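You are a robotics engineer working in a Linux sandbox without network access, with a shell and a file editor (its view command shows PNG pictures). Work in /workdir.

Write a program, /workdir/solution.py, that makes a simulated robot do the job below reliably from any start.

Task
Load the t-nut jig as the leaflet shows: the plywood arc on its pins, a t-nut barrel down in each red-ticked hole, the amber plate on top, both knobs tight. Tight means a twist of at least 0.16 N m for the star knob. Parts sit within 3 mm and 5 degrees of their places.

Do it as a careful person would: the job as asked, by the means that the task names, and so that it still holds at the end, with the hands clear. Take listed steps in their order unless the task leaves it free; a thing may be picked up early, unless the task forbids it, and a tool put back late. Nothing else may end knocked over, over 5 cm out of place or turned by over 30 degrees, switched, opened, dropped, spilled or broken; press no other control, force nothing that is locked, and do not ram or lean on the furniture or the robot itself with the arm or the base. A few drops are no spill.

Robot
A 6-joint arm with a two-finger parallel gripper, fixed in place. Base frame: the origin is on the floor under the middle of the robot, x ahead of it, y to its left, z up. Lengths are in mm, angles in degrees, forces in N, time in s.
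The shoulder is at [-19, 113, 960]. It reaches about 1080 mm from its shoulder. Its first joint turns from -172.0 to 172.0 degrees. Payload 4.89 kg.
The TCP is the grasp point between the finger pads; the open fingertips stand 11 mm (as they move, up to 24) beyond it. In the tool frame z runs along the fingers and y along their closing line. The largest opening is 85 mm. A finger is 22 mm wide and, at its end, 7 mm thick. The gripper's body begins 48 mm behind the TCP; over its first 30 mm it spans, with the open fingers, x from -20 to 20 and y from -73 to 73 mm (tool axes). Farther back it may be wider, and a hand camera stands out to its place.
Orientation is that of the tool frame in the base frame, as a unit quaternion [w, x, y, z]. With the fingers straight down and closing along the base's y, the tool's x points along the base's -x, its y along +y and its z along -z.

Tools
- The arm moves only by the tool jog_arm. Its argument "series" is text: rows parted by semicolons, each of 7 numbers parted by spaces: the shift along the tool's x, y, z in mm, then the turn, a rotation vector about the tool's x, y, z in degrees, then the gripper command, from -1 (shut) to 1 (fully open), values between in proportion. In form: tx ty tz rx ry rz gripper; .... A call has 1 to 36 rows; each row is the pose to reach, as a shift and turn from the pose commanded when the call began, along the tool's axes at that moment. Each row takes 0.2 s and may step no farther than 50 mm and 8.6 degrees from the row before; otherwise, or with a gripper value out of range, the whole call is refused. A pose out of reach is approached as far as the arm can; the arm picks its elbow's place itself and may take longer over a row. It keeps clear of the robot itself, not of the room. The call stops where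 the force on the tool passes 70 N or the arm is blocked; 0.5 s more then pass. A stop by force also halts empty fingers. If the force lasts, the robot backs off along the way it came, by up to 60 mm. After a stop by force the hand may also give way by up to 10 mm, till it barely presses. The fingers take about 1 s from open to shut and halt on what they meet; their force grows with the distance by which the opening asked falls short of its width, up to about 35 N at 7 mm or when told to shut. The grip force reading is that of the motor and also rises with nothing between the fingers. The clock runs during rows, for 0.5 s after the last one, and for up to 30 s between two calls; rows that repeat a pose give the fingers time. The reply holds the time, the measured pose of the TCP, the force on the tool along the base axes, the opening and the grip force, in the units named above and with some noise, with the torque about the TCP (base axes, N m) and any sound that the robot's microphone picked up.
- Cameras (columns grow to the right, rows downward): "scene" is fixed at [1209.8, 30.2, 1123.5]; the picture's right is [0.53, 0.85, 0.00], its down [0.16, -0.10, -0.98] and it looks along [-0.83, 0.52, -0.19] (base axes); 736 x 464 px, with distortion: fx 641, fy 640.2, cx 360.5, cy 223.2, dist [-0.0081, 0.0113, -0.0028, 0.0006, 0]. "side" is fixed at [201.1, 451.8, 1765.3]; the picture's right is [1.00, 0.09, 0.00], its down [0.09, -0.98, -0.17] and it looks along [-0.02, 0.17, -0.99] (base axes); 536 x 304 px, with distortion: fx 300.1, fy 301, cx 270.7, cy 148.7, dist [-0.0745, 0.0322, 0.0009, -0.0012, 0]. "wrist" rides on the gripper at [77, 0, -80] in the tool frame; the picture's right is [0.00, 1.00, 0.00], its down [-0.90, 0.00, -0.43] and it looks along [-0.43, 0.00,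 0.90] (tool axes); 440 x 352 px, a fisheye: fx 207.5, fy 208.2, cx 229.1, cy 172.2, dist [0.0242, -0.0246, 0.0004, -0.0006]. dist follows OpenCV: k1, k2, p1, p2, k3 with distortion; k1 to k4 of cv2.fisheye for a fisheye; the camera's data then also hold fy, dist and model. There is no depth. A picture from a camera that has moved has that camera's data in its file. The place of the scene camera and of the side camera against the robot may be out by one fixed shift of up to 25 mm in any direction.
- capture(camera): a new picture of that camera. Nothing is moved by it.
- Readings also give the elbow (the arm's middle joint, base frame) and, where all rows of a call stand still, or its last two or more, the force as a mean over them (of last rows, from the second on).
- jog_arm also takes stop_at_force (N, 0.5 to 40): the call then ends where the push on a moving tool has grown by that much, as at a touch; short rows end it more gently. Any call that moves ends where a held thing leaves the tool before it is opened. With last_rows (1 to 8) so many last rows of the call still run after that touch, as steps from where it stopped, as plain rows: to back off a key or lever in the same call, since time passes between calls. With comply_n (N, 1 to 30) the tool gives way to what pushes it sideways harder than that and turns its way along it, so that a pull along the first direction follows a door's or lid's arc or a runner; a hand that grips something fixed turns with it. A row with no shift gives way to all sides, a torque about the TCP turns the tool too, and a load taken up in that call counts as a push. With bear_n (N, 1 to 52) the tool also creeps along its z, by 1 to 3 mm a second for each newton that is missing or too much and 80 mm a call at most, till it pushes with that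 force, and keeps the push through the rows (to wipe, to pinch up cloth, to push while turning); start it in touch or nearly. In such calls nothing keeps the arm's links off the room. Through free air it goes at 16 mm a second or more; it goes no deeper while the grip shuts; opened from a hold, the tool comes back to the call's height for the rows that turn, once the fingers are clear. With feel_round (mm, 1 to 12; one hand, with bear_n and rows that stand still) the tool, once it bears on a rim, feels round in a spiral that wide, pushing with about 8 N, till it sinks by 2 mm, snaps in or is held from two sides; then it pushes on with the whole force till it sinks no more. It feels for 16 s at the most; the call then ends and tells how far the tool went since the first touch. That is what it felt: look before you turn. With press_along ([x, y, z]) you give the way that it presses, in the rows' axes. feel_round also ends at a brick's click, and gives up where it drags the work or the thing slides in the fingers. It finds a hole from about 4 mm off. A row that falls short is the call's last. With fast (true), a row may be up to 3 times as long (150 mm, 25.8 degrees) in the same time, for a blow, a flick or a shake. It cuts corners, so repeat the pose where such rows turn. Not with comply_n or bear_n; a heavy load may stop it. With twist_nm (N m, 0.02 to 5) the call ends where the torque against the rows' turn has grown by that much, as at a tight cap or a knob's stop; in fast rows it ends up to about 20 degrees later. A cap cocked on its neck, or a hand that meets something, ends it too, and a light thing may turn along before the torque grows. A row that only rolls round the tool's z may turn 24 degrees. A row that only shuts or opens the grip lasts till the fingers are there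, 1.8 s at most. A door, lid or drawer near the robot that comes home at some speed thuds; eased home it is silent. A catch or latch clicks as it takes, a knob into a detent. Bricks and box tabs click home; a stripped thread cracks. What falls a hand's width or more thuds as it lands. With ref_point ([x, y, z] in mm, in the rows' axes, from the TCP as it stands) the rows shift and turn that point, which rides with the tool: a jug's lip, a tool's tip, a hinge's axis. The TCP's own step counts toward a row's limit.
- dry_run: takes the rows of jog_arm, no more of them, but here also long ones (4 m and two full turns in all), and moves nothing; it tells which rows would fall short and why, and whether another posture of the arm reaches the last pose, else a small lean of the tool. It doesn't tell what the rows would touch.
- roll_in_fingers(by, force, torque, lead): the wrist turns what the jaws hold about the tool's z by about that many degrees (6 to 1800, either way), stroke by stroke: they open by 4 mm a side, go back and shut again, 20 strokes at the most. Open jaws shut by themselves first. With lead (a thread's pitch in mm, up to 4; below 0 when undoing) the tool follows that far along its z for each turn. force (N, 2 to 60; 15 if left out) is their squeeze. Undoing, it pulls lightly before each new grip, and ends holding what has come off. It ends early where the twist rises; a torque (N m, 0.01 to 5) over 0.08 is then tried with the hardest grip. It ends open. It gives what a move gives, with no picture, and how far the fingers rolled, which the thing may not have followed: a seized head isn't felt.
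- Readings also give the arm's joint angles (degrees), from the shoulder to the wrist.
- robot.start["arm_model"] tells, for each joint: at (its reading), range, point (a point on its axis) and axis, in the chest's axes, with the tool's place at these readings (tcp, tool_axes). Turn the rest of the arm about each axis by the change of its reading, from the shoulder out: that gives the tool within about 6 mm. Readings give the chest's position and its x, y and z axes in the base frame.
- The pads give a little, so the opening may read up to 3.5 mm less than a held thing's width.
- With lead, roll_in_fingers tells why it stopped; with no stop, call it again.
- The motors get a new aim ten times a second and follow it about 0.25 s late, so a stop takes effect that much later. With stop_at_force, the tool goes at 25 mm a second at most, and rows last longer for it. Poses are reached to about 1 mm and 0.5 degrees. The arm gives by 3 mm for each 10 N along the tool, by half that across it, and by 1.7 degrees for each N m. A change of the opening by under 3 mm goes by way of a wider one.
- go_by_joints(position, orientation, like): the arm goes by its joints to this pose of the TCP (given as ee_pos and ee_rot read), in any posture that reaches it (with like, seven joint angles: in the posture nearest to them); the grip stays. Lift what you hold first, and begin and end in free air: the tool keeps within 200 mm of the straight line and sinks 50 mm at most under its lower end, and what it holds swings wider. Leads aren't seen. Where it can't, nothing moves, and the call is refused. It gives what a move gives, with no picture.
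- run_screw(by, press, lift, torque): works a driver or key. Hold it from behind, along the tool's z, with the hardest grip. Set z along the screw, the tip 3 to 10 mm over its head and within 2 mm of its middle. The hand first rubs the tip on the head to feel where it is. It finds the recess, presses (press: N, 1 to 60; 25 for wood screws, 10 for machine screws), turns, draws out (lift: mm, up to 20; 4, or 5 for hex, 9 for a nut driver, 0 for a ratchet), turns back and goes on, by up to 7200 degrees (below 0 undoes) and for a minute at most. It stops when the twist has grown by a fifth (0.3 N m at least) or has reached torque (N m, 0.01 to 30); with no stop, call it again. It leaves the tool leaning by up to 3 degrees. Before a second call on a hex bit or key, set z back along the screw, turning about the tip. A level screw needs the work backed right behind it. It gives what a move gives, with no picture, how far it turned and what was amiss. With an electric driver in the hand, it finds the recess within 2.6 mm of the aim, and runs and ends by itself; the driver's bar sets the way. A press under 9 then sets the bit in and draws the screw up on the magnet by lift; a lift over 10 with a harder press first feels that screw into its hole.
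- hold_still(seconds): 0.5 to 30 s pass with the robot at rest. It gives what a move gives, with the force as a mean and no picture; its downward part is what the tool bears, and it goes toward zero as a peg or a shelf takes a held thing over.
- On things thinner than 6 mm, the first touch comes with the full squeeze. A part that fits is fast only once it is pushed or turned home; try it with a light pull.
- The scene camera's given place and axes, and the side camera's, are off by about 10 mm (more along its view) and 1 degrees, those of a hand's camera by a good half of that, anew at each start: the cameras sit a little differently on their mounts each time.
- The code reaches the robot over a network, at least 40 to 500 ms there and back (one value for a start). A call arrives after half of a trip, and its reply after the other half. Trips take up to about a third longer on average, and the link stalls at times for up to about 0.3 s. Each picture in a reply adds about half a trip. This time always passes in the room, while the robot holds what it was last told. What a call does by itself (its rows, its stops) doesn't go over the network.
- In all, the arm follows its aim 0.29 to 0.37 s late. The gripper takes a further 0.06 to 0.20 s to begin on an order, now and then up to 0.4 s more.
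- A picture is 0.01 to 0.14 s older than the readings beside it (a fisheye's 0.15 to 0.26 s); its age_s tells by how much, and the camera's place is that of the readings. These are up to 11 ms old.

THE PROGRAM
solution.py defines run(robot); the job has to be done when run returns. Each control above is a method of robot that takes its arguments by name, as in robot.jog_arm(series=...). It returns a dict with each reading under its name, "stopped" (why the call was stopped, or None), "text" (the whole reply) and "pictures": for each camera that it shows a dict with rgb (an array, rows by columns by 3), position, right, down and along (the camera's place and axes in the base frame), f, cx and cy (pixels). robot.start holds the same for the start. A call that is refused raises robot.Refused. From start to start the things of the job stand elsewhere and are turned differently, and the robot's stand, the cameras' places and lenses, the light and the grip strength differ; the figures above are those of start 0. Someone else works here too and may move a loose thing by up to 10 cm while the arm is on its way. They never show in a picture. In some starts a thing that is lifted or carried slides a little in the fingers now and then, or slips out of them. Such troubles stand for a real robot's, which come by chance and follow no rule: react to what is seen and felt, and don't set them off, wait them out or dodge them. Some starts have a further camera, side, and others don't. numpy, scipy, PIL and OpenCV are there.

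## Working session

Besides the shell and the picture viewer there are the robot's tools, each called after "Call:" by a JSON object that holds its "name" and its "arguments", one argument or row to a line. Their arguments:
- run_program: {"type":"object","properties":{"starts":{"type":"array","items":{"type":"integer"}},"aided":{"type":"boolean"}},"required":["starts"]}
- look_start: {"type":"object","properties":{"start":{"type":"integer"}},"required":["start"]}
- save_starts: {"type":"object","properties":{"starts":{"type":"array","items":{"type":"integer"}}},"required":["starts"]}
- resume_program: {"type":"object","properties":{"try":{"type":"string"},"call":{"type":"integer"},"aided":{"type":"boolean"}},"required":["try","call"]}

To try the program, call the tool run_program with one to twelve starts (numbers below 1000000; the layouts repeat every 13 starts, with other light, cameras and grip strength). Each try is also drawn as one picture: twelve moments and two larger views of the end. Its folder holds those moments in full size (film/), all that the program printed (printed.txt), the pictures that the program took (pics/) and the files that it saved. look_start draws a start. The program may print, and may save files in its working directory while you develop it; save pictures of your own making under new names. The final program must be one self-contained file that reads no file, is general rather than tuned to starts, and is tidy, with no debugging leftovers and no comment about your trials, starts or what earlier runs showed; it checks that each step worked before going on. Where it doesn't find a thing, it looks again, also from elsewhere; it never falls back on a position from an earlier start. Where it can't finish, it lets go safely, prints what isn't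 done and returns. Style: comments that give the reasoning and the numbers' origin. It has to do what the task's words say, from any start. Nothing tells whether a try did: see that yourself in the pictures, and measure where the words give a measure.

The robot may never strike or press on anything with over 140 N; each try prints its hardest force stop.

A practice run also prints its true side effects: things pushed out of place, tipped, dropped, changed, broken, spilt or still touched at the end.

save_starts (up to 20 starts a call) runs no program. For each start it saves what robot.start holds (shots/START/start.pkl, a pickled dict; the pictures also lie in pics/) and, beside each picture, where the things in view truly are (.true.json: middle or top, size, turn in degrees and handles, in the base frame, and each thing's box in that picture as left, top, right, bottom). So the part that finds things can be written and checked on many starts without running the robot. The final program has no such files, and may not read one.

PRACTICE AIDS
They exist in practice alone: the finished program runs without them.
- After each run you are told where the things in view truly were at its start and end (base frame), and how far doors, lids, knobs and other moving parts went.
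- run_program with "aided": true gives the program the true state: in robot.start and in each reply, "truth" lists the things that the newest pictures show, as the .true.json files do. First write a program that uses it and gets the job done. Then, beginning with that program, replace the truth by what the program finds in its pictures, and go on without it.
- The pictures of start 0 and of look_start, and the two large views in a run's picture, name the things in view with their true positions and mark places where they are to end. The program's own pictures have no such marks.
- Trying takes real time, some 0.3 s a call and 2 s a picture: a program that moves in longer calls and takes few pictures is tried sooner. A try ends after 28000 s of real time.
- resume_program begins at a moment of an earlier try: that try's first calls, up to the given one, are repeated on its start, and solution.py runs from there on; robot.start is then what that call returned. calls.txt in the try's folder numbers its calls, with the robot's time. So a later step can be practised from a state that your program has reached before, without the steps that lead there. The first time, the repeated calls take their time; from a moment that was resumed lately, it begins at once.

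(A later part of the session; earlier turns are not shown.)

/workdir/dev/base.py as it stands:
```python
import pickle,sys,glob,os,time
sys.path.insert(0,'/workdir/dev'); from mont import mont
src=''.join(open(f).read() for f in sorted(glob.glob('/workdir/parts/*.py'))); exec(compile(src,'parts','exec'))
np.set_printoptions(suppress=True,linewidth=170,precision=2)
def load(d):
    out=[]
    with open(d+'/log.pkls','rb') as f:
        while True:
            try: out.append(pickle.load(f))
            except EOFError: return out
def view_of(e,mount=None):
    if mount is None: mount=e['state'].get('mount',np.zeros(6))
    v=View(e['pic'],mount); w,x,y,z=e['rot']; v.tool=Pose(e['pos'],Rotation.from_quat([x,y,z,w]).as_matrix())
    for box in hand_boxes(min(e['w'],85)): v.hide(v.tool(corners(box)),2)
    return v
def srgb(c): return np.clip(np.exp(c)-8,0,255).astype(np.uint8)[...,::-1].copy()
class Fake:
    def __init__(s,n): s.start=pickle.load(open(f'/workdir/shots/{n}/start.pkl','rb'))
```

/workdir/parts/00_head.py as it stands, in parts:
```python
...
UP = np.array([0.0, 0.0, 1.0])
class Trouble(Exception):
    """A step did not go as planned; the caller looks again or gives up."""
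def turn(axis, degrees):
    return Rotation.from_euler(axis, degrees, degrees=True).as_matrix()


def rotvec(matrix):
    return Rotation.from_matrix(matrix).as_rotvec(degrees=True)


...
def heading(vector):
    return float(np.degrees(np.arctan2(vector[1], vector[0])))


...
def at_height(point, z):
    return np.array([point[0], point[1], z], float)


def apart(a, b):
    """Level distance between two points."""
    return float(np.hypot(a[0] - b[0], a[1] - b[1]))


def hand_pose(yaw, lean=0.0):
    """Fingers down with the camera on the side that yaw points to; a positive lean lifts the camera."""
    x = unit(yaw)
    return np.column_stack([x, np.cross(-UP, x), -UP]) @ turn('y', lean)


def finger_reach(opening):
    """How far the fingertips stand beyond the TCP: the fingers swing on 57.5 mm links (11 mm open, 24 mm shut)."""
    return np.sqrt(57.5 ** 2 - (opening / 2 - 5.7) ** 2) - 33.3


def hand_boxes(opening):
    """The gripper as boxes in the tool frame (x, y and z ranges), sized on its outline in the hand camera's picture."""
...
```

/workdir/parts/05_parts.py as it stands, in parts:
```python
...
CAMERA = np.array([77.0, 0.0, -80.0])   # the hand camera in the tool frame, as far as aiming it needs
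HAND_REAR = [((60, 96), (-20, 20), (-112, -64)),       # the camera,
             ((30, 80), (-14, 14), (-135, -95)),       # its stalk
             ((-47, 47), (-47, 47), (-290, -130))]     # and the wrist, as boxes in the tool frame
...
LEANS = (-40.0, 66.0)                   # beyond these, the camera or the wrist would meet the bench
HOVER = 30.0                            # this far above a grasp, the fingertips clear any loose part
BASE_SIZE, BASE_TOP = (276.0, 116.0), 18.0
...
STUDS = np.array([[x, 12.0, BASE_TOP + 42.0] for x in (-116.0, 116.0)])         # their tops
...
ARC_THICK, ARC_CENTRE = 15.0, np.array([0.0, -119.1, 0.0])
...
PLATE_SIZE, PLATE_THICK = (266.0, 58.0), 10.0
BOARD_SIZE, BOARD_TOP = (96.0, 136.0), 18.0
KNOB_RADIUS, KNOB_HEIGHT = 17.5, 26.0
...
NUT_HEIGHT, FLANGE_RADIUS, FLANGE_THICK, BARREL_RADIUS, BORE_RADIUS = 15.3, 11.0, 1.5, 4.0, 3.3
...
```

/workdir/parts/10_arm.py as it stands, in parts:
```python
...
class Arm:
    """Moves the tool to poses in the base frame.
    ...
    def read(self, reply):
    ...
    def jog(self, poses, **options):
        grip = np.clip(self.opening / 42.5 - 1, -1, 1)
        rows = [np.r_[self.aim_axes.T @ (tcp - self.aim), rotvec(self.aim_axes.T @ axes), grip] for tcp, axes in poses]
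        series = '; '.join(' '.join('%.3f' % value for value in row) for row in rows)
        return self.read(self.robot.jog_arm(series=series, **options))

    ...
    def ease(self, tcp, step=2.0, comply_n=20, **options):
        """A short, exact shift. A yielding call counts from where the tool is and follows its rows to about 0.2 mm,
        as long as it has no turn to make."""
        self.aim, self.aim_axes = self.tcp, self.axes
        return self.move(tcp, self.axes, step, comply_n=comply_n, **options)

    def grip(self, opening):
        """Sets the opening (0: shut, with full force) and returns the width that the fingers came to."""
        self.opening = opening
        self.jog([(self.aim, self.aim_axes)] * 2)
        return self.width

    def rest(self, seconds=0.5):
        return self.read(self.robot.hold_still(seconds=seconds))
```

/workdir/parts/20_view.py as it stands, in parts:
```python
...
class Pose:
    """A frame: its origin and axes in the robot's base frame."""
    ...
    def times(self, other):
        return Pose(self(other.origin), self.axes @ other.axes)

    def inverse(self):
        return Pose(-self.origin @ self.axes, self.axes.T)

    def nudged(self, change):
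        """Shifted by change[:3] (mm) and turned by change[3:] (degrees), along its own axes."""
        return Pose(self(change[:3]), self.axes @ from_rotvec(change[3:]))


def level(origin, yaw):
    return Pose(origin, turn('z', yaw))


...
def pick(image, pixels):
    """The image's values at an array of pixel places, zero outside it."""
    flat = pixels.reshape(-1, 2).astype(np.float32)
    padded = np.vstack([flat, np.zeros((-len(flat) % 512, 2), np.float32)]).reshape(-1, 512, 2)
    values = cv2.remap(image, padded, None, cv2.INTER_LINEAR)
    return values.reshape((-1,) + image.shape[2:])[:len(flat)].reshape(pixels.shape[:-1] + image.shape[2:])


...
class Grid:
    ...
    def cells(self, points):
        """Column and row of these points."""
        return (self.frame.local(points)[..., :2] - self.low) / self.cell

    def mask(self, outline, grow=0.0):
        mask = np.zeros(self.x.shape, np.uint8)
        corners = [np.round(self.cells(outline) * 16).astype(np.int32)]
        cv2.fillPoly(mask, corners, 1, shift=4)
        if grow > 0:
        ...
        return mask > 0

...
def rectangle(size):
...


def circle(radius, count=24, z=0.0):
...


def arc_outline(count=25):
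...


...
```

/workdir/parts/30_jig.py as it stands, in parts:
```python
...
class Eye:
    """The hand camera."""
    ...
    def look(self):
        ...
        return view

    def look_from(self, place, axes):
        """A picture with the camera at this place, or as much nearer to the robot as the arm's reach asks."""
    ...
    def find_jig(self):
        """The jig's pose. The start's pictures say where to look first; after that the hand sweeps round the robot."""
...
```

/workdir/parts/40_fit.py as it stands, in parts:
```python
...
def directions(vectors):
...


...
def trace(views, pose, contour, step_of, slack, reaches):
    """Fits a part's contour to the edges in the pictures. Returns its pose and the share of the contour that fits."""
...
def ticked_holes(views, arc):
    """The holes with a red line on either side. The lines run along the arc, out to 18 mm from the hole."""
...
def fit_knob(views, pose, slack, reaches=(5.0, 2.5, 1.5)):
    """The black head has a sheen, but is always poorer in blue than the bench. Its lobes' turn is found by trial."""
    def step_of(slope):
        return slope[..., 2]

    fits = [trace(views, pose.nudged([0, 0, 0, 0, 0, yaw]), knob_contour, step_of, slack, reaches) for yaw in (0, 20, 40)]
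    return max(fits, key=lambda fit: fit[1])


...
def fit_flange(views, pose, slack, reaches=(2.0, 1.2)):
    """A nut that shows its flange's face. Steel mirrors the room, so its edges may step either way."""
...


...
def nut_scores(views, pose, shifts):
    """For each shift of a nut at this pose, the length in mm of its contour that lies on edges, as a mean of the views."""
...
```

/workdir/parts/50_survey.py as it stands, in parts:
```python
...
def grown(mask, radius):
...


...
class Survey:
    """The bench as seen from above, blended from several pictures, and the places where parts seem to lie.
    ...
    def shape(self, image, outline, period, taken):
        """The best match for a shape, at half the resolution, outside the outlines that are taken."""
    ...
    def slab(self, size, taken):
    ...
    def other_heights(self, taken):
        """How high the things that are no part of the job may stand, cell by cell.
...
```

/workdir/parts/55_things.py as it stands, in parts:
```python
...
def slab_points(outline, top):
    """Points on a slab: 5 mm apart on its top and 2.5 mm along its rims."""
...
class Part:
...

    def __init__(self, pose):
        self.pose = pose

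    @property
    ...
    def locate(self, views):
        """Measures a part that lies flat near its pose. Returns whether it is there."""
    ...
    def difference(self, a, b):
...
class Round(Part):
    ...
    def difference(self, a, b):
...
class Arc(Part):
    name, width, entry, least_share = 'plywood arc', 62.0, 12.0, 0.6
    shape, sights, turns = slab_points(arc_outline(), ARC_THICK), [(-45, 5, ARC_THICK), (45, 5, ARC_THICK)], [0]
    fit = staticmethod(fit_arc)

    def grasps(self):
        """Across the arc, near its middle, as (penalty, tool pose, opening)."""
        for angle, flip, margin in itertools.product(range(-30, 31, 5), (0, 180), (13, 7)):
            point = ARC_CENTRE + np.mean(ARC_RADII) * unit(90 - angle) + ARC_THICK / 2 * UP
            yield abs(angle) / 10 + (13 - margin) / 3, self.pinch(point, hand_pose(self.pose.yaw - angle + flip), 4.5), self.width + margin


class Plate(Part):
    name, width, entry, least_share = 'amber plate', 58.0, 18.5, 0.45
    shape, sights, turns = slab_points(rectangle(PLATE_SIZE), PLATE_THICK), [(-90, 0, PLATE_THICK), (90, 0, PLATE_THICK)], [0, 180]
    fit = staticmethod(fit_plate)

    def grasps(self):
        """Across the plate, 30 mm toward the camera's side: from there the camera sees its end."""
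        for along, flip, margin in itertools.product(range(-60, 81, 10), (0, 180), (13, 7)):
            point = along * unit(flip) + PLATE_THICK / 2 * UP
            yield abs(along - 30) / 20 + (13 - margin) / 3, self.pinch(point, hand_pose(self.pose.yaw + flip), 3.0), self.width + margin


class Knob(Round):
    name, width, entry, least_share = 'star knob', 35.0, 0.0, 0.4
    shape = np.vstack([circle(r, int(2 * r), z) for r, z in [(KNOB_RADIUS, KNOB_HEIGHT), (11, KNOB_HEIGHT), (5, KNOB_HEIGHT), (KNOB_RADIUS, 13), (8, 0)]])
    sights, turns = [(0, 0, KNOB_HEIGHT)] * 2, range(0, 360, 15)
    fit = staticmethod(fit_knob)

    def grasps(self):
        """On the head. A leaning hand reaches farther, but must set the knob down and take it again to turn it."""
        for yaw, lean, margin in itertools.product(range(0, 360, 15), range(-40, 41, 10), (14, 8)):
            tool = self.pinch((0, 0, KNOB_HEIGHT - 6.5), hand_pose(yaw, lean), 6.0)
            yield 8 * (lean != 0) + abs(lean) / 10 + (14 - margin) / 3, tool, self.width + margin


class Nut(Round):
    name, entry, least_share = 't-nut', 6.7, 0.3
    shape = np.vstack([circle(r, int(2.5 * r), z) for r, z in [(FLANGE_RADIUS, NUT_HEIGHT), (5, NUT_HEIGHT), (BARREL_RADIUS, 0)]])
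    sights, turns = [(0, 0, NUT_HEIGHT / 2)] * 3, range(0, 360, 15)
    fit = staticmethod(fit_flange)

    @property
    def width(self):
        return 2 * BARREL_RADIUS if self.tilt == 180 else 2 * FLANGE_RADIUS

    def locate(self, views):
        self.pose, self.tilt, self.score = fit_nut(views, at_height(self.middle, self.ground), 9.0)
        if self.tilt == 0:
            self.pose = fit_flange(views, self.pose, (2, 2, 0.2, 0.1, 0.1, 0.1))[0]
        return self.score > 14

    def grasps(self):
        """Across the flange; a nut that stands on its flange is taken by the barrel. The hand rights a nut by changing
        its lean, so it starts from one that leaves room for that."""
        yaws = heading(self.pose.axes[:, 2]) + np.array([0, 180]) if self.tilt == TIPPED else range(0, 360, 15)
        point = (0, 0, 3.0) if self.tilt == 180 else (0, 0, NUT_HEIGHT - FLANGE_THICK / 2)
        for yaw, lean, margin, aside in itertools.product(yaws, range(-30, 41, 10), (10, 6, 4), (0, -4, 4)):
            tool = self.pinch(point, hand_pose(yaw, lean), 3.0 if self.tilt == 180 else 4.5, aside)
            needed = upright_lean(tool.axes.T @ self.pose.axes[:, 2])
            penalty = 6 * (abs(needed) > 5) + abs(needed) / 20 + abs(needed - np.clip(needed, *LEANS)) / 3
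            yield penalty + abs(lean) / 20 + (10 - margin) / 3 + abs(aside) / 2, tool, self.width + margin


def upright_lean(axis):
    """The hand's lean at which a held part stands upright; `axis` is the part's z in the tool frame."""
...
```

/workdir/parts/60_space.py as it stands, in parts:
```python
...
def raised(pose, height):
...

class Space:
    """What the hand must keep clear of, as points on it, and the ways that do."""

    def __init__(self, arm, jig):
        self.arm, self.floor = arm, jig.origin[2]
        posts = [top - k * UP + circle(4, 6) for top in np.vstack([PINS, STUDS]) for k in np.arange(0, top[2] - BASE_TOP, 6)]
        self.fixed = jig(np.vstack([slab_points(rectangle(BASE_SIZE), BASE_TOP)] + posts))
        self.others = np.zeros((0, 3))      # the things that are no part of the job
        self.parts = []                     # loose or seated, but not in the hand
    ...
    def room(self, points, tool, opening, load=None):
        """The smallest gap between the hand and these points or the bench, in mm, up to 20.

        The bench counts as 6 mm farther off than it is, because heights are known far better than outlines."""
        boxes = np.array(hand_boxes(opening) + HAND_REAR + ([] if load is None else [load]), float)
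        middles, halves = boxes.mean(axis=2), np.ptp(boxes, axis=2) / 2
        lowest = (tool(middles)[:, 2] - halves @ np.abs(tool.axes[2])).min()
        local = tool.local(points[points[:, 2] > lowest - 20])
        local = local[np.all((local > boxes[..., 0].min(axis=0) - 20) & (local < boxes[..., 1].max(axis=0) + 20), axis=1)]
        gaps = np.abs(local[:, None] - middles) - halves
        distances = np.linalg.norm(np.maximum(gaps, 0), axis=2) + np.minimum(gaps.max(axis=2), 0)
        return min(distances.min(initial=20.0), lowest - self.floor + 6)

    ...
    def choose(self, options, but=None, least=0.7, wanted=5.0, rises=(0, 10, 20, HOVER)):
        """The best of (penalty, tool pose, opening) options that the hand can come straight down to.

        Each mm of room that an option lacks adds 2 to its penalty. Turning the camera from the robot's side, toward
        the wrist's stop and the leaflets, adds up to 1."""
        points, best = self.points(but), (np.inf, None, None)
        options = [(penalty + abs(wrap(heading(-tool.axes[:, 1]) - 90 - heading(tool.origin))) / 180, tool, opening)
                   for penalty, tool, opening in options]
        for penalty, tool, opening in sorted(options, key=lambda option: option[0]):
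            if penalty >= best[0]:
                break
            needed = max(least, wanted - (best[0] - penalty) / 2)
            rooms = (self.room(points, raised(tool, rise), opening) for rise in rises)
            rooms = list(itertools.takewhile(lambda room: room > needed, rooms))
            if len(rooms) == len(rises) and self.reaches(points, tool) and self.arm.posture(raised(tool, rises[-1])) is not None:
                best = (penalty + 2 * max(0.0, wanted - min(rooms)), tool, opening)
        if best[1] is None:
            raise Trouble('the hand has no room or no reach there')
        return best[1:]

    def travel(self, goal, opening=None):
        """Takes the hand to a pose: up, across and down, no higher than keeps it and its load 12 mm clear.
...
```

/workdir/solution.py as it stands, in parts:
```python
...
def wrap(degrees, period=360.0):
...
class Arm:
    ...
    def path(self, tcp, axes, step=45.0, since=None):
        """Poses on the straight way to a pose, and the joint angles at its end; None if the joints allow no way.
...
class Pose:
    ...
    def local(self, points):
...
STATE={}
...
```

```bash
cd /workdir; python3 - <<'E'
p='/workdir/parts/60_space.py'; s=open(p).read()
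s=s.replace("""heading(-tool.axes[:, 1]) - 90""","""heading(tool.axes[:, 1]) - 90""")
s=s.replace("""        The bench counts as 6 mm farther off than it is, because heights are known far better than outlines.\"\"\"
        boxes = np.array(hand_boxes(opening) + HAND_REAR + ([] if load is None else [load]), float)
        middles, halves = boxes.mean(axis=2), np.ptp(boxes, axis=2) / 2
        lowest = (tool(middles)[:, 2] - halves @ np.abs(tool.axes[2])).min()
""","""        The bench's height is known far better than any outline, so 2 mm over it count like 5 mm beside something.\"\"\"
        boxes = np.array(hand_boxes(opening) + HAND_REAR + ([] if load is None else [load]), float)
        middles, halves = boxes.mean(axis=2), np.ptp(boxes, axis=2) / 2
        lowest = underside(tool, boxes)
""")
s=s.replace("lowest - self.floor + 6)","4 * (lowest - self.floor) - 3)")
s=s.replace("""class Space:""","""def underside(tool, boxes):
    \"\"\"The height of the lowest corner of these boxes.\"\"\"
    return (tool(np.mean(boxes, axis=2))[:, 2] - np.ptp(boxes, axis=2) / 2 @ np.abs(tool.axes[2])).min()


class Space:""")
open(p,'w').write(s)

p='/workdir/parts/55_things.py'; s=open(p).read()
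s=s.replace("""    def __init__(self, pose):
        self.pose = pose
""","""    def __init__(self, pose):
        self.pose, self.seated = pose, False
""")
s=s.replace("""at_height(self.middle, self.ground), 9.0)""","""at_height(self.middle, self.points[:, 2].min()), 9.0)""")
s=s.replace("""    sights, turns = [(0, 0, NUT_HEIGHT / 2)] * 3,""","""    sights, turns = [(0, 0, NUT_HEIGHT / 2)] * 2,""")
s=s.replace("""        return self.score > 14
""","""        return self.score > 14

    def strayed(self, views, pose, slack):
        if self.tilt == 0:
            found, share = fit_flange(views, pose, slack, (3.0, 2.0, 1.2))
            return (found, self.difference(found, pose)) if share > self.least_share else (None, np.inf)
        shifts = np.vstack([circle(radius, 12) for radius in (0.5, 1.0, 2.0, 3.0)])
        scores = nut_scores(views, pose, shifts)
        shift = shifts[scores.argmax()]
        return (Pose(pose.origin + shift, pose.axes), np.linalg.norm(shift)) if scores.max() > 10 else (None, np.inf)
""")
open(p,'w').write(s)

p='/workdir/parts/40_fit.py'; s=open(p).read()
s=s.replace('''    """The black head has a sheen, but is always poorer in blue than the bench. Its lobes' turn is found by trial."""
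    def step_of(slope):
        return slope[..., 2]

    fits = [trace(views, pose.nudged([0, 0, 0, 0, 0, yaw]), knob_contour, step_of, slack, reaches) for yaw in (0, 20, 40)]
''','''    """The black head has a sheen, but is poorer in blue than the bench, and poorer in red than the jig. Which of the
    two lies behind it, and its lobes' turn, are found by trial."""
    fits = [trace(views, pose.nudged([0, 0, 0, 0, 0, yaw]), knob_contour, lambda slope: slope[..., channel], slack, reaches)
            for channel in (0, 2) for yaw in (0, 20, 40)]
''')
open(p,'w').write(s)

p='/workdir/parts/10_arm.py'; s=open(p).read()
s=s.replace('''    def grip(self, opening):''','''    def square(self, axes):
        """Rolls the tool to within 0.15 degrees of these axes. Small turns overshoot, so each try swings 2 degrees out
        and back."""
        for _ in range(5):
            error = rotvec(axes @ self.axes.T)[2]
            if abs(error) < 0.15:
                return
            aim_axes = turn('z', error) @ self.aim_axes
            self.jog([(self.aim, turn('z', swing) @ aim_axes) for swing in (2, 1, 0, 0)])
            self.aim_axes = aim_axes

    def grip(self, opening):''')
open(p,'w').write(s)
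E
cat > parts/70_job.py <<'E'


# ------------------------------------------------------------------------------------------------ the job

LYING = (3, 3, 0.2, 0.1, 0.1, 3)        # how far (mm and degrees) a fit may move a part that lies on the bench,
HELD = (3, 3, 2, 3, 6, 20)              # one in the fingers,
SEATED = (4, 4, 3, 3, 3, 20)            # and one on the jig


class Job:
    def __init__(self, arm):
        self.arm, self.eye = arm, Eye(arm)
        self.jig = self.eye.find_jig()
        self.space = Space(arm, self.jig)
        self.part, self.held = None, None       # the part in the hand, and its pose in the tool frame
        self.bench = None                       # the latest survey
        self.empty = []                         # places that looked like a nut from afar, but not from near

    # ---- looking

    def look_at(self, target, views, distance=75.0):
        """A close picture of a place, from about 26 degrees off the vertical and from another side than the views so far."""
        sights, options = [directions(view.camera.origin - target) for view in views], []
        for yaw, lean, aside in itertools.product(range(0, 360, 20), range(-30, 31, 15), (0, 45)):
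            axes = hand_pose(yaw, lean)
            tool = Pose(target - axes @ [aside, 0, distance], axes)
            sight = directions(tool(CAMERA) - target)
            slant, *others = np.degrees(np.arccos(np.clip(np.array([UP] + sights) @ sight, -1, 1)))
            effort = np.linalg.norm(rotvec(self.arm.axes.T @ axes)) / 200 + abs(lean) / 30
            options.append((sum(max(0, 35 - angle) for angle in others) / 10 + abs(slant - 26) / 10 + effort, tool, 85.0))
        self.space.travel(*self.space.choose(options, least=12, wanted=12, rises=(0,)))
        return self.eye.look()

    def look_over(self, part):
        views = []
        for sight in part.sights:
            views.append(self.look_at(part.pose(sight), views))
        return views

    def measure(self, part):
        """Measures a loose part from near and enters it among the known ones. Returns whether it is there."""
        views = self.look_over(part)
        found = part.locate(views)
        if isinstance(part, Nut) and (part.tilt or part.score < 35):      # a flange's face scores 40 to 60
            for _ in range(3):
                views.append(self.look_at(part.middle, views, 55.0))
            found = part.locate(views)
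        if found:
            self.space.parts.append(part)
        return found

    def count(self, kind, seated):
        return sum(isinstance(part, kind) and part.seated == seated for part in self.space.parts)

    def take_stock(self):
        """Forgets the loose parts, surveys the bench and measures them anew."""
        arm, jig, space = self.arm, self.jig, self.space
        self.rise()
        stands = [(-270, -240), (-270, 0), (-60, 0), (-60, -240), (150, -240), (150, 0), (350, 0), (350, -240)]
        self.bench = survey = Survey([self.eye.look_from(jig((x, y, 270)), hand_pose(jig.yaw - 90, -8)) for x, y in stands], jig)
        grid, taken, sketches = survey.grid, [jig(rectangle(BASE_SIZE))], []
        space.parts = [part for part in space.parts if part.seated]
        if not self.count(Arc, True):
            sketches.append(Arc(survey.arc()[1]))
            taken.append(sketches[-1].pose(arc_outline()))
        if not self.count(Plate, True):
            sketches.append(Plate(survey.slab(PLATE_SIZE, taken)[1]))
            taken.append(sketches[-1].pose(rectangle(PLATE_SIZE)))
        board = survey.slab(BOARD_SIZE, taken)[1]
        taken.append(board(rectangle(BOARD_SIZE)))
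        heights = survey.other_heights(taken)
        tops = (grid.points() + heights[..., None] * UP)[::3, ::3][heights[::3, ::3] > 0]
        space.others = np.vstack([tops, board(slab_points(rectangle(BOARD_SIZE), BOARD_TOP))])

        allowed = survey.on_bench & ~grown(heights > 0, 5) & (grid.x < 480)      # farther right lies another job's kit
        for outline in taken:
            allowed &= ~grid.mask(outline, 1)
        knobs = [place for place, _ in survey.knobs(allowed)]
        for place in knobs:
            allowed &= ~grid.mask(place + circle(KNOB_RADIUS + 10))
        nuts = sorted((place for place, _ in survey.nuts(allowed)), key=lambda place: any(apart(place, other) < 8 for other in self.empty))
        sketches += [Knob(level(place, 0)) for place in knobs] + [Nut(level(place, 0)) for place in nuts[:8]]
        for part in sketches:
            kind = type(part)
            if self.count(kind, True) + self.count(kind, False) < kind.number:
                place = part.middle
                if not self.measure(part):
                    self.empty.append(place)

    def confirm(self, part):
        """Makes sure that a part still lies where it was measured; someone else may have moved it."""
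        if part.strayed([self.eye.look()], part.pose, LYING)[1] > 2.5:
            raise Trouble('the %s is no longer where it was' % part.name)

    def sits(self, part, views):
        """Whether the pictures show a part within 2 mm of its seat."""
        return part.strayed(views, part.pose, SEATED)[1] < 2.0

    # ---- handling

    def rise(self):
        """Takes the hand up over the middle of the jig."""
        self.space.travel(Pose(self.jig((0, -120, 200)), hand_pose(self.jig.yaw - 90, -8)), None if self.part else 85.0)

    def grasp(self, part, tool, opening):
        arm, space = self.arm, self.space
        space.travel(raised(tool, HOVER), opening)
        self.confirm(part)
        pads = np.array([0, 0, finger_reach(part.width) - 4])
        if arm.ease(tool(pads) - arm.axes @ pads, step=3.0, stop_at_force=6):
            raise Trouble('the fingers met something beside the %s' % part.name)
        self.confirm(part)
        held = arm.tool.inverse().times(part.pose)
        if abs(arm.grip(0) - part.width) > 4 and part.tilt != 180:
            raise Trouble('the fingers did not close on the %s' % part.name)
        space.parts.remove(part)
        self.hold(part, held)
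        arm.ease(arm.tcp + HOVER * UP, step=5.0)

    def hold(self, part, held):
        self.part, self.held = part, held
        self.space.load = None if part is None else np.array([held(part.shape).min(axis=0), held(part.shape).max(axis=0)]).T

    def release(self, opening):
        """Opens the fingers and draws them straight up. Returns the part, posed as it was let go."""
        arm, part = self.arm, self.part
        part.pose = arm.tool.times(self.held)
        arm.grip(opening)
        self.hold(None, None)
        arm.ease(arm.tcp + HOVER * UP, step=5.0)
        return part

    def fetch(self, kind):
        """Ends with a part of this kind upright in an upright hand."""
        for _ in range(5):
            loose = [part for part in self.space.parts if isinstance(part, kind) and not part.seated]
            for part in sorted(loose, key=lambda part: 10 * part.tilt + apart(part.middle, self.arm.chest)):
                try:
                    plan = self.space.choose(part.grasps(), but=part)
                    break
                except Trouble as trouble:
                    print('A %s is passed over: %s.' % (part.name, trouble))
            else:
                raise Trouble('no %s can be taken' % kind.name)
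            self.grasp(part, *plan)
            if abs(upright_lean(self.held.axes[:, 2])) < 5:
                return
            self.set_down()
            if not self.measure(kind(level(at_height(part.middle, self.space.floor), 0))):
                raise Trouble('the %s did not stay where it was set down' % kind.name)
        raise Trouble('the %s does not come upright' % kind.name)

    def set_down(self):
        """Stands the held part on a free spot in easy reach, as upright as the hand's lean allows."""
        arm, space, part, grid = self.arm, self.space, self.part, self.bench.grid
        free = self.bench.on_bench & (grid.x < 380) & (np.linalg.norm((grid.points() - arm.chest)[..., :2], axis=2) < 920)
        columns, rows = np.clip(np.round(grid.cells(space.points())).astype(int), 0, np.array(free.shape[::-1]) - 1).T
        free[rows, columns] = False
        gaps = (grid.cell * ndimage.distance_transform_edt(np.pad(free, 1))[1:-1, 1:-1]).astype(np.float32)
        spots, options = grid.points()[::16, ::16].reshape(-1, 3), []
        lean = np.clip(upright_lean(self.held.axes[:, 2]), *LEANS)
        for yaw in range(0, 360, 30):
            hand = Pose([0, 0, 0], hand_pose(yaw, lean))
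            points = hand(self.held(part.shape))
            lowest = min(points[:, 2].min(), underside(hand, hand_boxes(part.width) + HAND_REAR) - 2)
            tcps = spots - at_height(points.mean(axis=0), lowest)
            gap = pick(gaps, grid.cells(tcps[:, None] + points[::7])).min(axis=1)
            options += [(apart(tcp, arm.tcp) / 200 + max(0, 50 - room) / 5, Pose(tcp, hand.axes), part.width + 10)
                        for tcp, room in zip(tcps, gap) if room > 12]
        tool, opening = space.choose(options, least=4)
        space.travel(raised(tool, HOVER))
        arm.ease(tool.origin + 4 * UP, step=3.0, stop_at_force=6)
        arm.ease(tool.origin - UP, step=1.0, stop_at_force=3)
        self.release(opening)

    def insert(self, seat):
        """Lowers the held part into its seat. Where it lands on a rim instead, it is tried again a little to the side."""
        arm, space, part = self.arm, self.space, self.part
        seats = [seat.nudged([0, 0, 0, 0, 0, yaw]) for yaw in part.turns]
        tool, opening = space.choose([(penalty, pose.times(self.held.inverse()), part.width + margin)
                                      for pose in seats for penalty, margin in ((0, 10), (1.5, 6))])
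        seat = tool.times(self.held)
        space.travel(raised(tool, part.entry + 20))
        found, shift = part.strayed([self.eye.look()], arm.tool.times(self.held), HELD)
        if isinstance(part, (Arc, Plate)):
            arm.square(tool.axes)
        for offset in np.vstack([np.zeros((1, 3)), circle(0.8, 6), circle(1.6, 10)]):
            place = seat.origin + offset
            arm.ease(place + (part.entry + 2.5) * UP - arm.axes @ self.held.origin, step=3.0, stop_at_force=10)
            arm.ease(place - 2.5 * UP - arm.axes @ self.held.origin, step=1.0, comply_n=2, stop_at_force=6)
            if arm.tool(self.held.origin)[2] < seat.origin[2] + 2.5:
                return opening
            arm.ease(arm.tcp + 2.5 * UP)
        raise Trouble('the %s does not go into its seat' % part.name)

    def tighten(self):
        """Runs the held knob down its stud (5.6 turns of 1.25 mm) till it takes 0.3 N m, about twice what is asked."""
        arm = self.arm
        for _ in range(5):
            stopped = arm.read(arm.robot.roll_in_fingers(by=1800, force=20, torque=0.3, lead=1.25))['stopped']
            arm.aim, arm.aim_axes, arm.opening = arm.tcp, arm.axes, arm.width
            if stopped:
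                return
        raise Trouble('the knob does not get tight')

    def free_hand(self):
        """After a trouble: sets down what the fingers still hold, and draws them clear."""
        arm = self.arm
        arm.rest()
        if self.part and arm.width > 4 and arm.opening == 0:
            arm.ease(arm.tcp + HOVER * UP, step=5.0)
            self.set_down()
        else:
            self.hold(None, None)
            arm.grip(min(arm.width + 8, 85.0))
            arm.ease(arm.tcp + HOVER * UP, step=5.0)

    # ---- the steps

    def load(self, kind, seat):
        """Puts a part of this kind into its seat and checks it there. Returns the pictures of it."""
        for _ in range(6):
            try:
                if not self.count(kind, False):
                    self.take_stock()
                self.fetch(kind)
                opening = self.insert(raised(seat, 7.0) if kind is Knob else seat)
                if kind is Knob:
                    self.tighten()
                    opening = self.arm.width
                part = self.release(opening)
                part.pose, part.seated = level(seat.origin, seat.yaw), True
                self.space.parts.append(part)
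                views = self.look_over(part)
                if self.sits(part, views):
                    return views
                self.space.parts.remove(part)
                raise Trouble('the %s does not sit right' % kind.name)
            except Trouble as trouble:
                print('Looking again: %s.' % trouble)
                self.free_hand()
                self.space.parts = [part for part in self.space.parts if part.seated]
        raise Trouble('the %s could not be loaded' % kind.name)

    def work(self):
        jig = self.jig
        arc = Pose(jig(BASE_TOP * UP), jig.axes)
        ticked = ticked_holes(self.load(Arc, arc), arc)
        for hole in ticked:
            self.load(Nut, Pose(arc(hole - Nut.entry * UP), jig.axes))
        plate = BASE_TOP + ARC_THICK + NUT_HEIGHT - Nut.entry
        self.load(Plate, Pose(jig(at_height(STUDS.mean(axis=0), plate)), jig.axes))
        for stud in STUDS:
            self.load(Knob, Pose(jig(at_height(stud, plate + PLATE_THICK)), jig.axes))
        self.rise()


def run(robot):
    Job(Arm(robot)).work()
E
python3 - <<'E'
p='/workdir/parts/55_things.py'; s=open(p).read()
s=s.replace("name, width, entry, least_share = 'plywood arc', 62.0","name, number, width, entry, least_share = 'plywood arc', 1, 62.0")
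s=s.replace("name, width, entry, least_share = 'amber plate', 58.0","name, number, width, entry, least_share = 'amber plate', 1, 58.0")
s=s.replace("name, width, entry, least_share = 'star knob', 35.0","name, number, width, entry, least_share = 'star knob', 2, 35.0")
s=s.replace("name, entry, least_share = 't-nut', 6.7","name, number, entry, least_share = 't-nut', 6, 6.7")
open(p,'w').write(s)
E
python3 - <<'E'
import pickle
exec(open('/workdir/dev/base.py').read())
L=load('/workdir/runs/012_start14'); print(L[12]['truth'][:6]); print(L[12].keys(), {k:type(v) for k,v in L[12]['pic'].items()})
E
du -sh runs; df -h /workdir | tail -1
```

```text
[{'name': 'drilled plywood arc', 'centre': [481.0, 458.0, 747.0], 'size': [235.0, 90.0, 15.0], 'yaw': -40.0, 'tilt': 0, 'foot_top_z': [740.0, 755.0]}, {'name': 'long t-nut', 'centre': [680.0, 585.0, 748.0], 'size': [22.0, 22.0, 15.0], 'yaw': -34.0, 'tilt': 0, 'foot_top_z': [740.0, 755.0]}, {'name': 'long t-nut', 'centre': [423.0, 564.0, 748.0], 'size': [22.0, 22.0, 15.0], 'yaw': 107.0, 'tilt': 0, 'foot_top_z': [740.0, 755.0]}, {'name': 'long t-nut', 'centre': [512.0, 505.0, 748.0], 'size': [22.0, 22.0, 15.0], 'yaw': 95.0, 'tilt': 0, 'foot_top_z': [740.0, 755.0]}, {'name': 'long t-nut', 'centre': [471.0, 422.0, 747.0], 'size': [22.0, 22.0, 15.0], 'yaw': -76.0, 'tilt': 63, 'foot_top_z': [730.0, 764.0]}, {'name': 'long t-nut', 'centre': [517.0, 335.0, 748.0], 'size': [22.0, 22.0, 15.0], 'yaw': 84.0, 'tilt': 180, 'foot_top_z': [740.0, 755.0]}]
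dict_keys(['tag', 'call', 'pos', 'rot', 'w', 'pic', 'truth', 'cam', 'state']) {'position': <class 'numpy.ndarray'>, 'right': <class 'numpy.ndarray'>, 'down': <class 'numpy.ndarray'>, 'along': <class 'numpy.ndarray'>, 'f': <class 'float'>, 'cx': <class 'float'>, 'cy': <class 'float'>, 'fy': <class 'float'>, 'dist': <class 'numpy.ndarray'>, 'model': <class 'str'>, 'age_s': <class 'float'>, 'rgb': <class 'numpy.ndarray'>}
559M	runs
/dev/vda        252G  2.1G   80G   3% /
```

```bash
cd /workdir; cat > dev/trace.py <<'E'


# ---- dev only: records pictures, truth and a trace
import pickle, time, traceback
np.set_printoptions(suppress=True,linewidth=170,precision=2)
TAG=[]; T0=time.time(); STATE={}; TR=open('trace.txt','w'); SPY=[]; NP=[0]
def tr(*a): print(' '*len(TAG),*a,file=TR,flush=True)
class Spy:
    def __init__(s,robot): s._r=robot; s.last=robot.start; s.truth=robot.start.get('truth'); s.n=0; SPY.append(s)
    def __getattr__(s,k):
        f=getattr(s._r,k)
        if not callable(f) or k=='Refused': return f
        def g(**kw):
            r=f(**kw); s.n+=1
            if k=='capture':
                s.truth=r.get('truth'); pic=r['pictures'][kw['camera']]
                e=dict(tag='/'.join(TAG),call=s.n,pos=s.last['ee_pos'],rot=s.last['ee_rot'],w=s.last['gripper_width'],pic=pic,truth=s.truth,cam=kw['camera'],state=dict(STATE))
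                with open('log.pkls','ab') as fh: pickle.dump(e,fh)
                tr('#%d pic %d'%(s.n,NP[0])); NP[0]+=1
            elif 'ee_pos' in r:
                s.last=r
                if k!='hold_still':
                    w,x,y,z=r['ee_rot']; R=Rotation.from_quat([x,y,z,w]).as_matrix(); o={a:b for a,b in kw.items() if a!='series'}
                    tr('#%d %s t%.0f'%(s.n,k[:4],r['t']),np.array(r['ee_pos']),'yaw %.2f lean %.2f side %.2f w %.1f'%(heading(R[:,1])+90,np.degrees(np.arctan2(R[2,0],-R[2,2])),np.degrees(np.arcsin(R[2,1])),r['gripper_width']),'F',np.array(r['contact_force']),'rows',kw.get('series','').count(';')+1,o or '',(r['stopped'] or '')[:110],r.get('sounds') or r.get('sound') or '')
                if r.get('stopped') and 'as was asked' not in r['stopped'] or 'sound' in r['text'].lower(): tr('TEXT',r['text'][:300].replace('\n',' | '),'...',r['text'][-300:].replace('\n',' | '))
            return r
        return g
def desc(v):
    if isinstance(v,Part): return '%s@%s/%d%s'%(type(v).__name__,v.middle,v.tilt,' s%.0f'%v.score if hasattr(v,'score') else '')
    if isinstance(v,Pose): return 'P(%s rv%s)'%(v.origin,rotvec(v.axes))
    if isinstance(v,type): return v.__name__
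    if isinstance(v,(list,tuple)): return '['+' '.join(desc(x) for x in v[:3])+']'
    if isinstance(v,View): return 'V'
    if isinstance(v,float): return '%.2f'%v
    return str(v)[:60]
def true_of(part,place):
    T=[t for t in SPY[0].truth or [] if {'Arc':'plywood arc','Plate':'amber','Knob':'star knob','Nut':'long t-nut'}[type(part).__name__] in t['name']]
    if not T: return ''
    t=min(T,key=lambda t:np.linalg.norm(place-t['centre'])); return 'TRUE %s yaw %s tilt %s'%(t['centre'],t['yaw'],t['tilt'])
def watch(cls,name,quiet=False):
    f=getattr(cls,name)
    def g(self,*a,**k):
        t=time.time()
        if isinstance(self,Job) and hasattr(self,'jig'): STATE.update(mount=self.eye.mount,jig=(self.jig.origin,self.jig.yaw))
        if not quiet: tr('>',name,' '.join(desc(x) for x in a))
        TAG.append(name)
        try: r=f(self,*a,**k)
        except Trouble as e: TAG.pop(); tr('<!',name,e); raise
        TAG.pop()
        extra=''
        if name=='strayed': extra='of %s rel %s %s'%(desc(a[1]),desc(a[1].inverse().times(r[0])) if r[0] else '',true_of(self,a[1].origin))
        if name=='locate': extra=desc(self)+' yaw %.1f '%self.pose.yaw+true_of(self,self.middle)
        if r is not None or time.time()-t>20: tr('<',name,desc(r),extra,'%.0fs'%(time.time()-t))
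        return r
    setattr(cls,name,g)
for n in dir(Job):
    if n[0]!='_' and n not in ('count','hold','look_at','look_over','work') and callable(getattr(Job,n)): watch(Job,n)
watch(Space,'choose',True); watch(Eye,'find_jig'); watch(Arm,'square')
for c in (Part,Nut):
    for n in ('strayed','locate'):
        if n in c.__dict__: watch(c,n,True)
_trace=trace
def trace(*a):
    r=_trace(*a); tr('   share %.2f'%r[1]) if 'strayed' in TAG and a[2] is not knob_contour else None; return r
_run=run
def run(robot):
    try: _run(Spy(robot))
    except Exception: tr(traceback.format_exc()); print(traceback.format_exc()[-900:])
    print('real %.0f sim %.0f pics %d'%(time.time()-T0,SPY[0].last['t'],NP[0]))
E
cat > dev/build.sh <<'E'
#!/bin/sh
cd /workdir
if [ "$1" = final ]; then cat parts/*.py > solution.py; else cat parts/*.py dev/trace.py "$@" > solution.py; fi
python3 -m py_compile solution.py && wc -l solution.py
E
chmod +x dev/build.sh; dev/build.sh
cat > dev/p1.py <<'E'
# offline planner check with the true places
exec(open('/workdir/dev/base.py').read())
for d in sys.argv[1:]:
    L=load(d); jig=level(*L[-1]['state']['jig']); V=[view_of(e) for e in L if e['tag']=='survey'][:8]
    T=list({tuple(t['centre']):t for e in [e for e in L if e['tag']=='survey'][:8] for t in e['truth']}.values())
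    cache=d+'/others.pkl'
    if not os.path.exists(cache):
        S=Survey(V,jig); taken=[jig(rectangle(BASE_SIZE))]; arc=S.arc()[1]; taken.append(arc(arc_outline())); plate=S.slab(PLATE_SIZE,taken)[1]; taken.append(plate(rectangle(PLATE_SIZE)))
        board=S.slab(BOARD_SIZE,taken)[1]; taken.append(board(rectangle(BOARD_SIZE))); H=S.other_heights(taken)
        tops=(S.grid.points()+H[...,None]*UP)[::3,::3][H[::3,::3]>0]
        parts=[]
        for t in T:
            tag=t['name']+' %d %d'%tuple(t['centre'][:2]); W=[view_of(e) for e in L if e['tag']==tag]
            if not W: continue
            p=Arc(arc) if 'arc' in tag else Plate(plate) if 'amber' in tag else Knob(level(at_height(t['centre'],740),0)) if 'knob' in tag else Nut(level(at_height(t['centre'],740),0))
            print(p.name,p.locate(W),end='; '); parts.append((type(p).__name__,p.pose.origin,p.pose.axes,p.tilt))
        print()
        pickle.dump((np.vstack([tops,board(slab_points(rectangle(BOARD_SIZE),BOARD_TOP))]),parts),open(cache,'wb'))
    others,parts=pickle.load(open(cache,'rb'))
    arm=Arm(Fake(int(d.split('start')[1])%13)); sp=Space(arm,jig); sp.others=others
    for k,o,a,t in parts: p=globals()[k](Pose(o,a)); p.tilt=t; sp.parts.append(p)
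    out=[]
    for kind in (Arc,Nut,Plate,Knob):
        for p in sorted([p for p in sp.parts if isinstance(p,kind)],key=lambda part: 10*part.tilt+apart(part.middle,arm.chest)):
            t0=time.time()
            try:
                tool,w=sp.choose(p.grasps(),but=p); R=tool.axes
                out.append('%s%s y%.0f l%.0f m%.0f r%.1f %.1fs'%(kind.__name__[0],'/%d'%p.tilt if p.tilt else '',wrap(heading(R[:,1])+90-jig.yaw),np.degrees(np.arctan2(R[2,0],-R[2,2])),w-p.width,sp.room(sp.points(p),tool,w),time.time()-t0))
            except Trouble: out.append('%s FAIL %s %.1fs'%(kind.__name__,jig.local(p.middle),time.time()-t0))
            sp.parts.remove(p)
    print(d[-7:],' | '.join(out))
E
(python3 dev/p1.py runs/011_start0 runs/012_start1[4-9] > v/a.txt 2>&1 &  python3 dev/p1.py runs/012_start2[0-5] > v/b.txt 2>&1; wait); cat v/a.txt v/b.txt | grep -v "True; .*True; $" ; grep -c False v/a.txt v/b.txt
```

```text
1481 solution.py
_start0 A y-174 l0 m13 r10.4 0.0s | N y-105 l0 m10 r18.6 0.2s | N y-105 l0 m10 r20.0 0.2s | N y-90 l0 m10 r16.8 0.2s | N y-90 l0 m10 r20.0 0.2s | N/63 y-117 l0 m10 r9.4 0.0s | N/63 y-156 l0 m6 r5.2 0.1s | P y177 l0 m13 r18.6 0.0s | K y-105 l0 m14 r20.0 0.0s
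start14 A y-20 l0 m13 r6.7 0.1s | N y-75 l0 m10 r12.4 0.2s | N y-90 l0 m10 r20.0 0.2s | N y-90 l0 m10 r20.0 0.2s | N y-90 l0 m10 r13.9 0.2s | N/63 y-89 l0 m10 r20.0 0.0s | N/180 y-105 l-30 m10 r15.0 0.2s | P y-165 l0 m13 r19.4 0.0s | K y-120 l-10 m14 r20.0 0.5s | K y-120 l-20 m14 r20.0 1.6s
start15 A y-179 l0 m13 r20.0 0.0s | N y-105 l0 m10 r20.0 0.2s | N y-120 l0 m10 r20.0 0.2s | N y-120 l0 m10 r20.0 0.2s | N y-120 l0 m10 r11.6 0.2s | N y-90 l0 m10 r20.0 0.2s | N y-90 l0 m10 r5.8 0.2s | P y-176 l0 m13 r19.2 0.0s | K y-135 l-10 m14 r20.0 0.9s | K y-120 l-20 m14 r20.0 1.8s
start16 A y-10 l0 m13 r7.4 0.0s | N y-75 l0 m10 r20.0 0.2s | N y-90 l0 m10 r20.0 0.2s | N y-75 l0 m10 r20.0 0.2s | N y-75 l0 m10 r16.6 0.2s | N y-60 l0 m10 r20.0 0.2s | N y-75 l-20 m10 r12.8 4.3s | P y-156 l0 m13 r20.0 0.0s | K y-105 l0 m14 r20.0 0.1s | K y-105 l0 m14 r20.0 0.0s
start17 A y-4 l0 m13 r14.1 0.0s | N y-75 l0 m10 r20.0 0.3s | N y-60 l0 m10 r20.0 0.2s | N y-60 l0 m10 r12.3 0.2s | N y-90 l0 m10 r6.0 0.5s | N y-60 l0 m10 r20.0 0.2s | N/63 y158 l0 m6 r2.3 0.2s | P y-28 l0 m13 r18.0 0.0s | K y-105 l0 m14 r20.0 0.1s | K y-105 l0 m14 r20.0 0.0s
start18 A y-11 l0 m13 r15.6 0.0s | N y-60 l0 m10 r20.0 0.2s | N y-45 l0 m10 r20.0 0.2s | N y-90 l0 m10 r8.8 0.2s | N y15 l0 m10 r7.7 0.2s | N y-45 l0 m10 r20.0 0.2s | N y-45 l-10 m10 r20.0 3.9s | P y1 l0 m13 r16.7 0.0s | K y-60 l0 m14 r20.0 0.0s | K y-90 l0 m14 r20.0 0.1s
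start19 A y-178 l0 m13 r10.8 0.0s | N y-105 l0 m10 r20.0 0.2s | N y-120 l0 m10 r20.0 0.2s | N y-105 l0 m10 r20.0 0.2s | N y-90 l0 m10 r20.0 0.2s | N y-120 l0 m10 r17.8 0.2s | N y-105 l0 m10 r14.3 0.2s | P y-179 l0 m13 r18.6 0.0s | K y-120 l-10 m14 r20.0 0.9s | K y-120 l-10 m14 r20.0 1.0s
start20 A y-13 l0 m13 r20.0 0.0s | N y-105 l0 m10 r20.0 0.4s | N y-75 l0 m10 r20.0 0.3s | N y-90 l0 m10 r1.3 1.3s | N y-105 l0 m10 r10.3 0.3s | N y-90 l0 m10 r16.9 0.3s | N y-105 l0 m10 r20.0 0.2s | P y179 l0 m13 r18.8 0.0s | K y-120 l0 m14 r20.0 0.0s | K y-120 l-10 m14 r20.0 0.8s
start21 A y177 l0 m13 r20.0 0.0s | N y-105 l0 m10 r20.0 0.1s | N y-120 l0 m10 r20.0 0.2s | N y-90 l0 m10 r20.0 0.2s | N y-75 l0 m10 r19.1 0.1s | N y-90 l0 m10 r15.3 0.2s | N y-105 l0 m10 r10.3 0.2s | P y-153 l0 m13 r19.3 0.0s | K y-120 l0 m14 r10.7 0.0s | K y-120 l0 m14 r20.0 0.0s
start22 A y180 l0 m13 r20.0 0.0s | N y-105 l0 m10 r20.0 0.2s | N y-120 l0 m10 r20.0 0.2s | N y-105 l0 m10 r20.0 0.2s | N y-165 l0 m10 r7.1 0.2s | N y-105 l0 m10 r20.0 0.2s | N/63 y139 l0 m10 r6.6 0.0s | P y170 l0 m13 r15.1 0.0s | K y-120 l0 m14 r7.8 0.0s | K y-120 l0 m14 r20.0 0.0s
start23 A y173 l0 m13 r20.0 0.0s | N y-90 l0 m10 r20.0 0.3s | N y-90 l0 m10 r20.0 0.3s | N y-90 l0 m10 r11.3 0.3s | N y-90 l0 m10 r20.0 0.3s | N y-105 l0 m10 r20.0 0.3s | N/63 y110 l0 m10 r8.0 0.0s | P y-175 l0 m13 r18.4 0.0s | K y-120 l0 m14 r20.0 0.0s | K y-120 l-10 m14 r20.0 0.9s
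start24 A y-39 l0 m13 r20.0 0.0s | N y-105 l0 m10 r20.0 0.2s | N y-105 l0 m10 r13.5 0.2s | N y-90 l0 m10 r20.0 0.2s | N y-75 l0 m10 r12.4 0.2s | N y-90 l0 m10 r7.4 0.2s | N y-105 l0 m10 r16.7 0.2s | P y4 l0 m13 r6.1 0.0s | K y-120 l0 m14 r20.0 0.1s | K y-120 l0 m14 r20.0 0.1s
start25 A y-170 l0 m13 r20.0 0.0s | N y-120 l0 m10 r20.0 0.3s | N y-105 l0 m10 r20.0 0.3s | N y-165 l0 m10 r6.3 0.3s | N y-105 l0 m10 r7.5 0.3s | N y-90 l0 m10 r20.0 0.3s | N y-90 l0 m10 r20.0 0.3s | P y-170 l0 m13 r19.6 0.0s | K y-135 l0 m14 r20.0 0.1s | K y-135 l-20 m14 r20.0 1.7s
v/a.txt:0
v/b.txt:0
```

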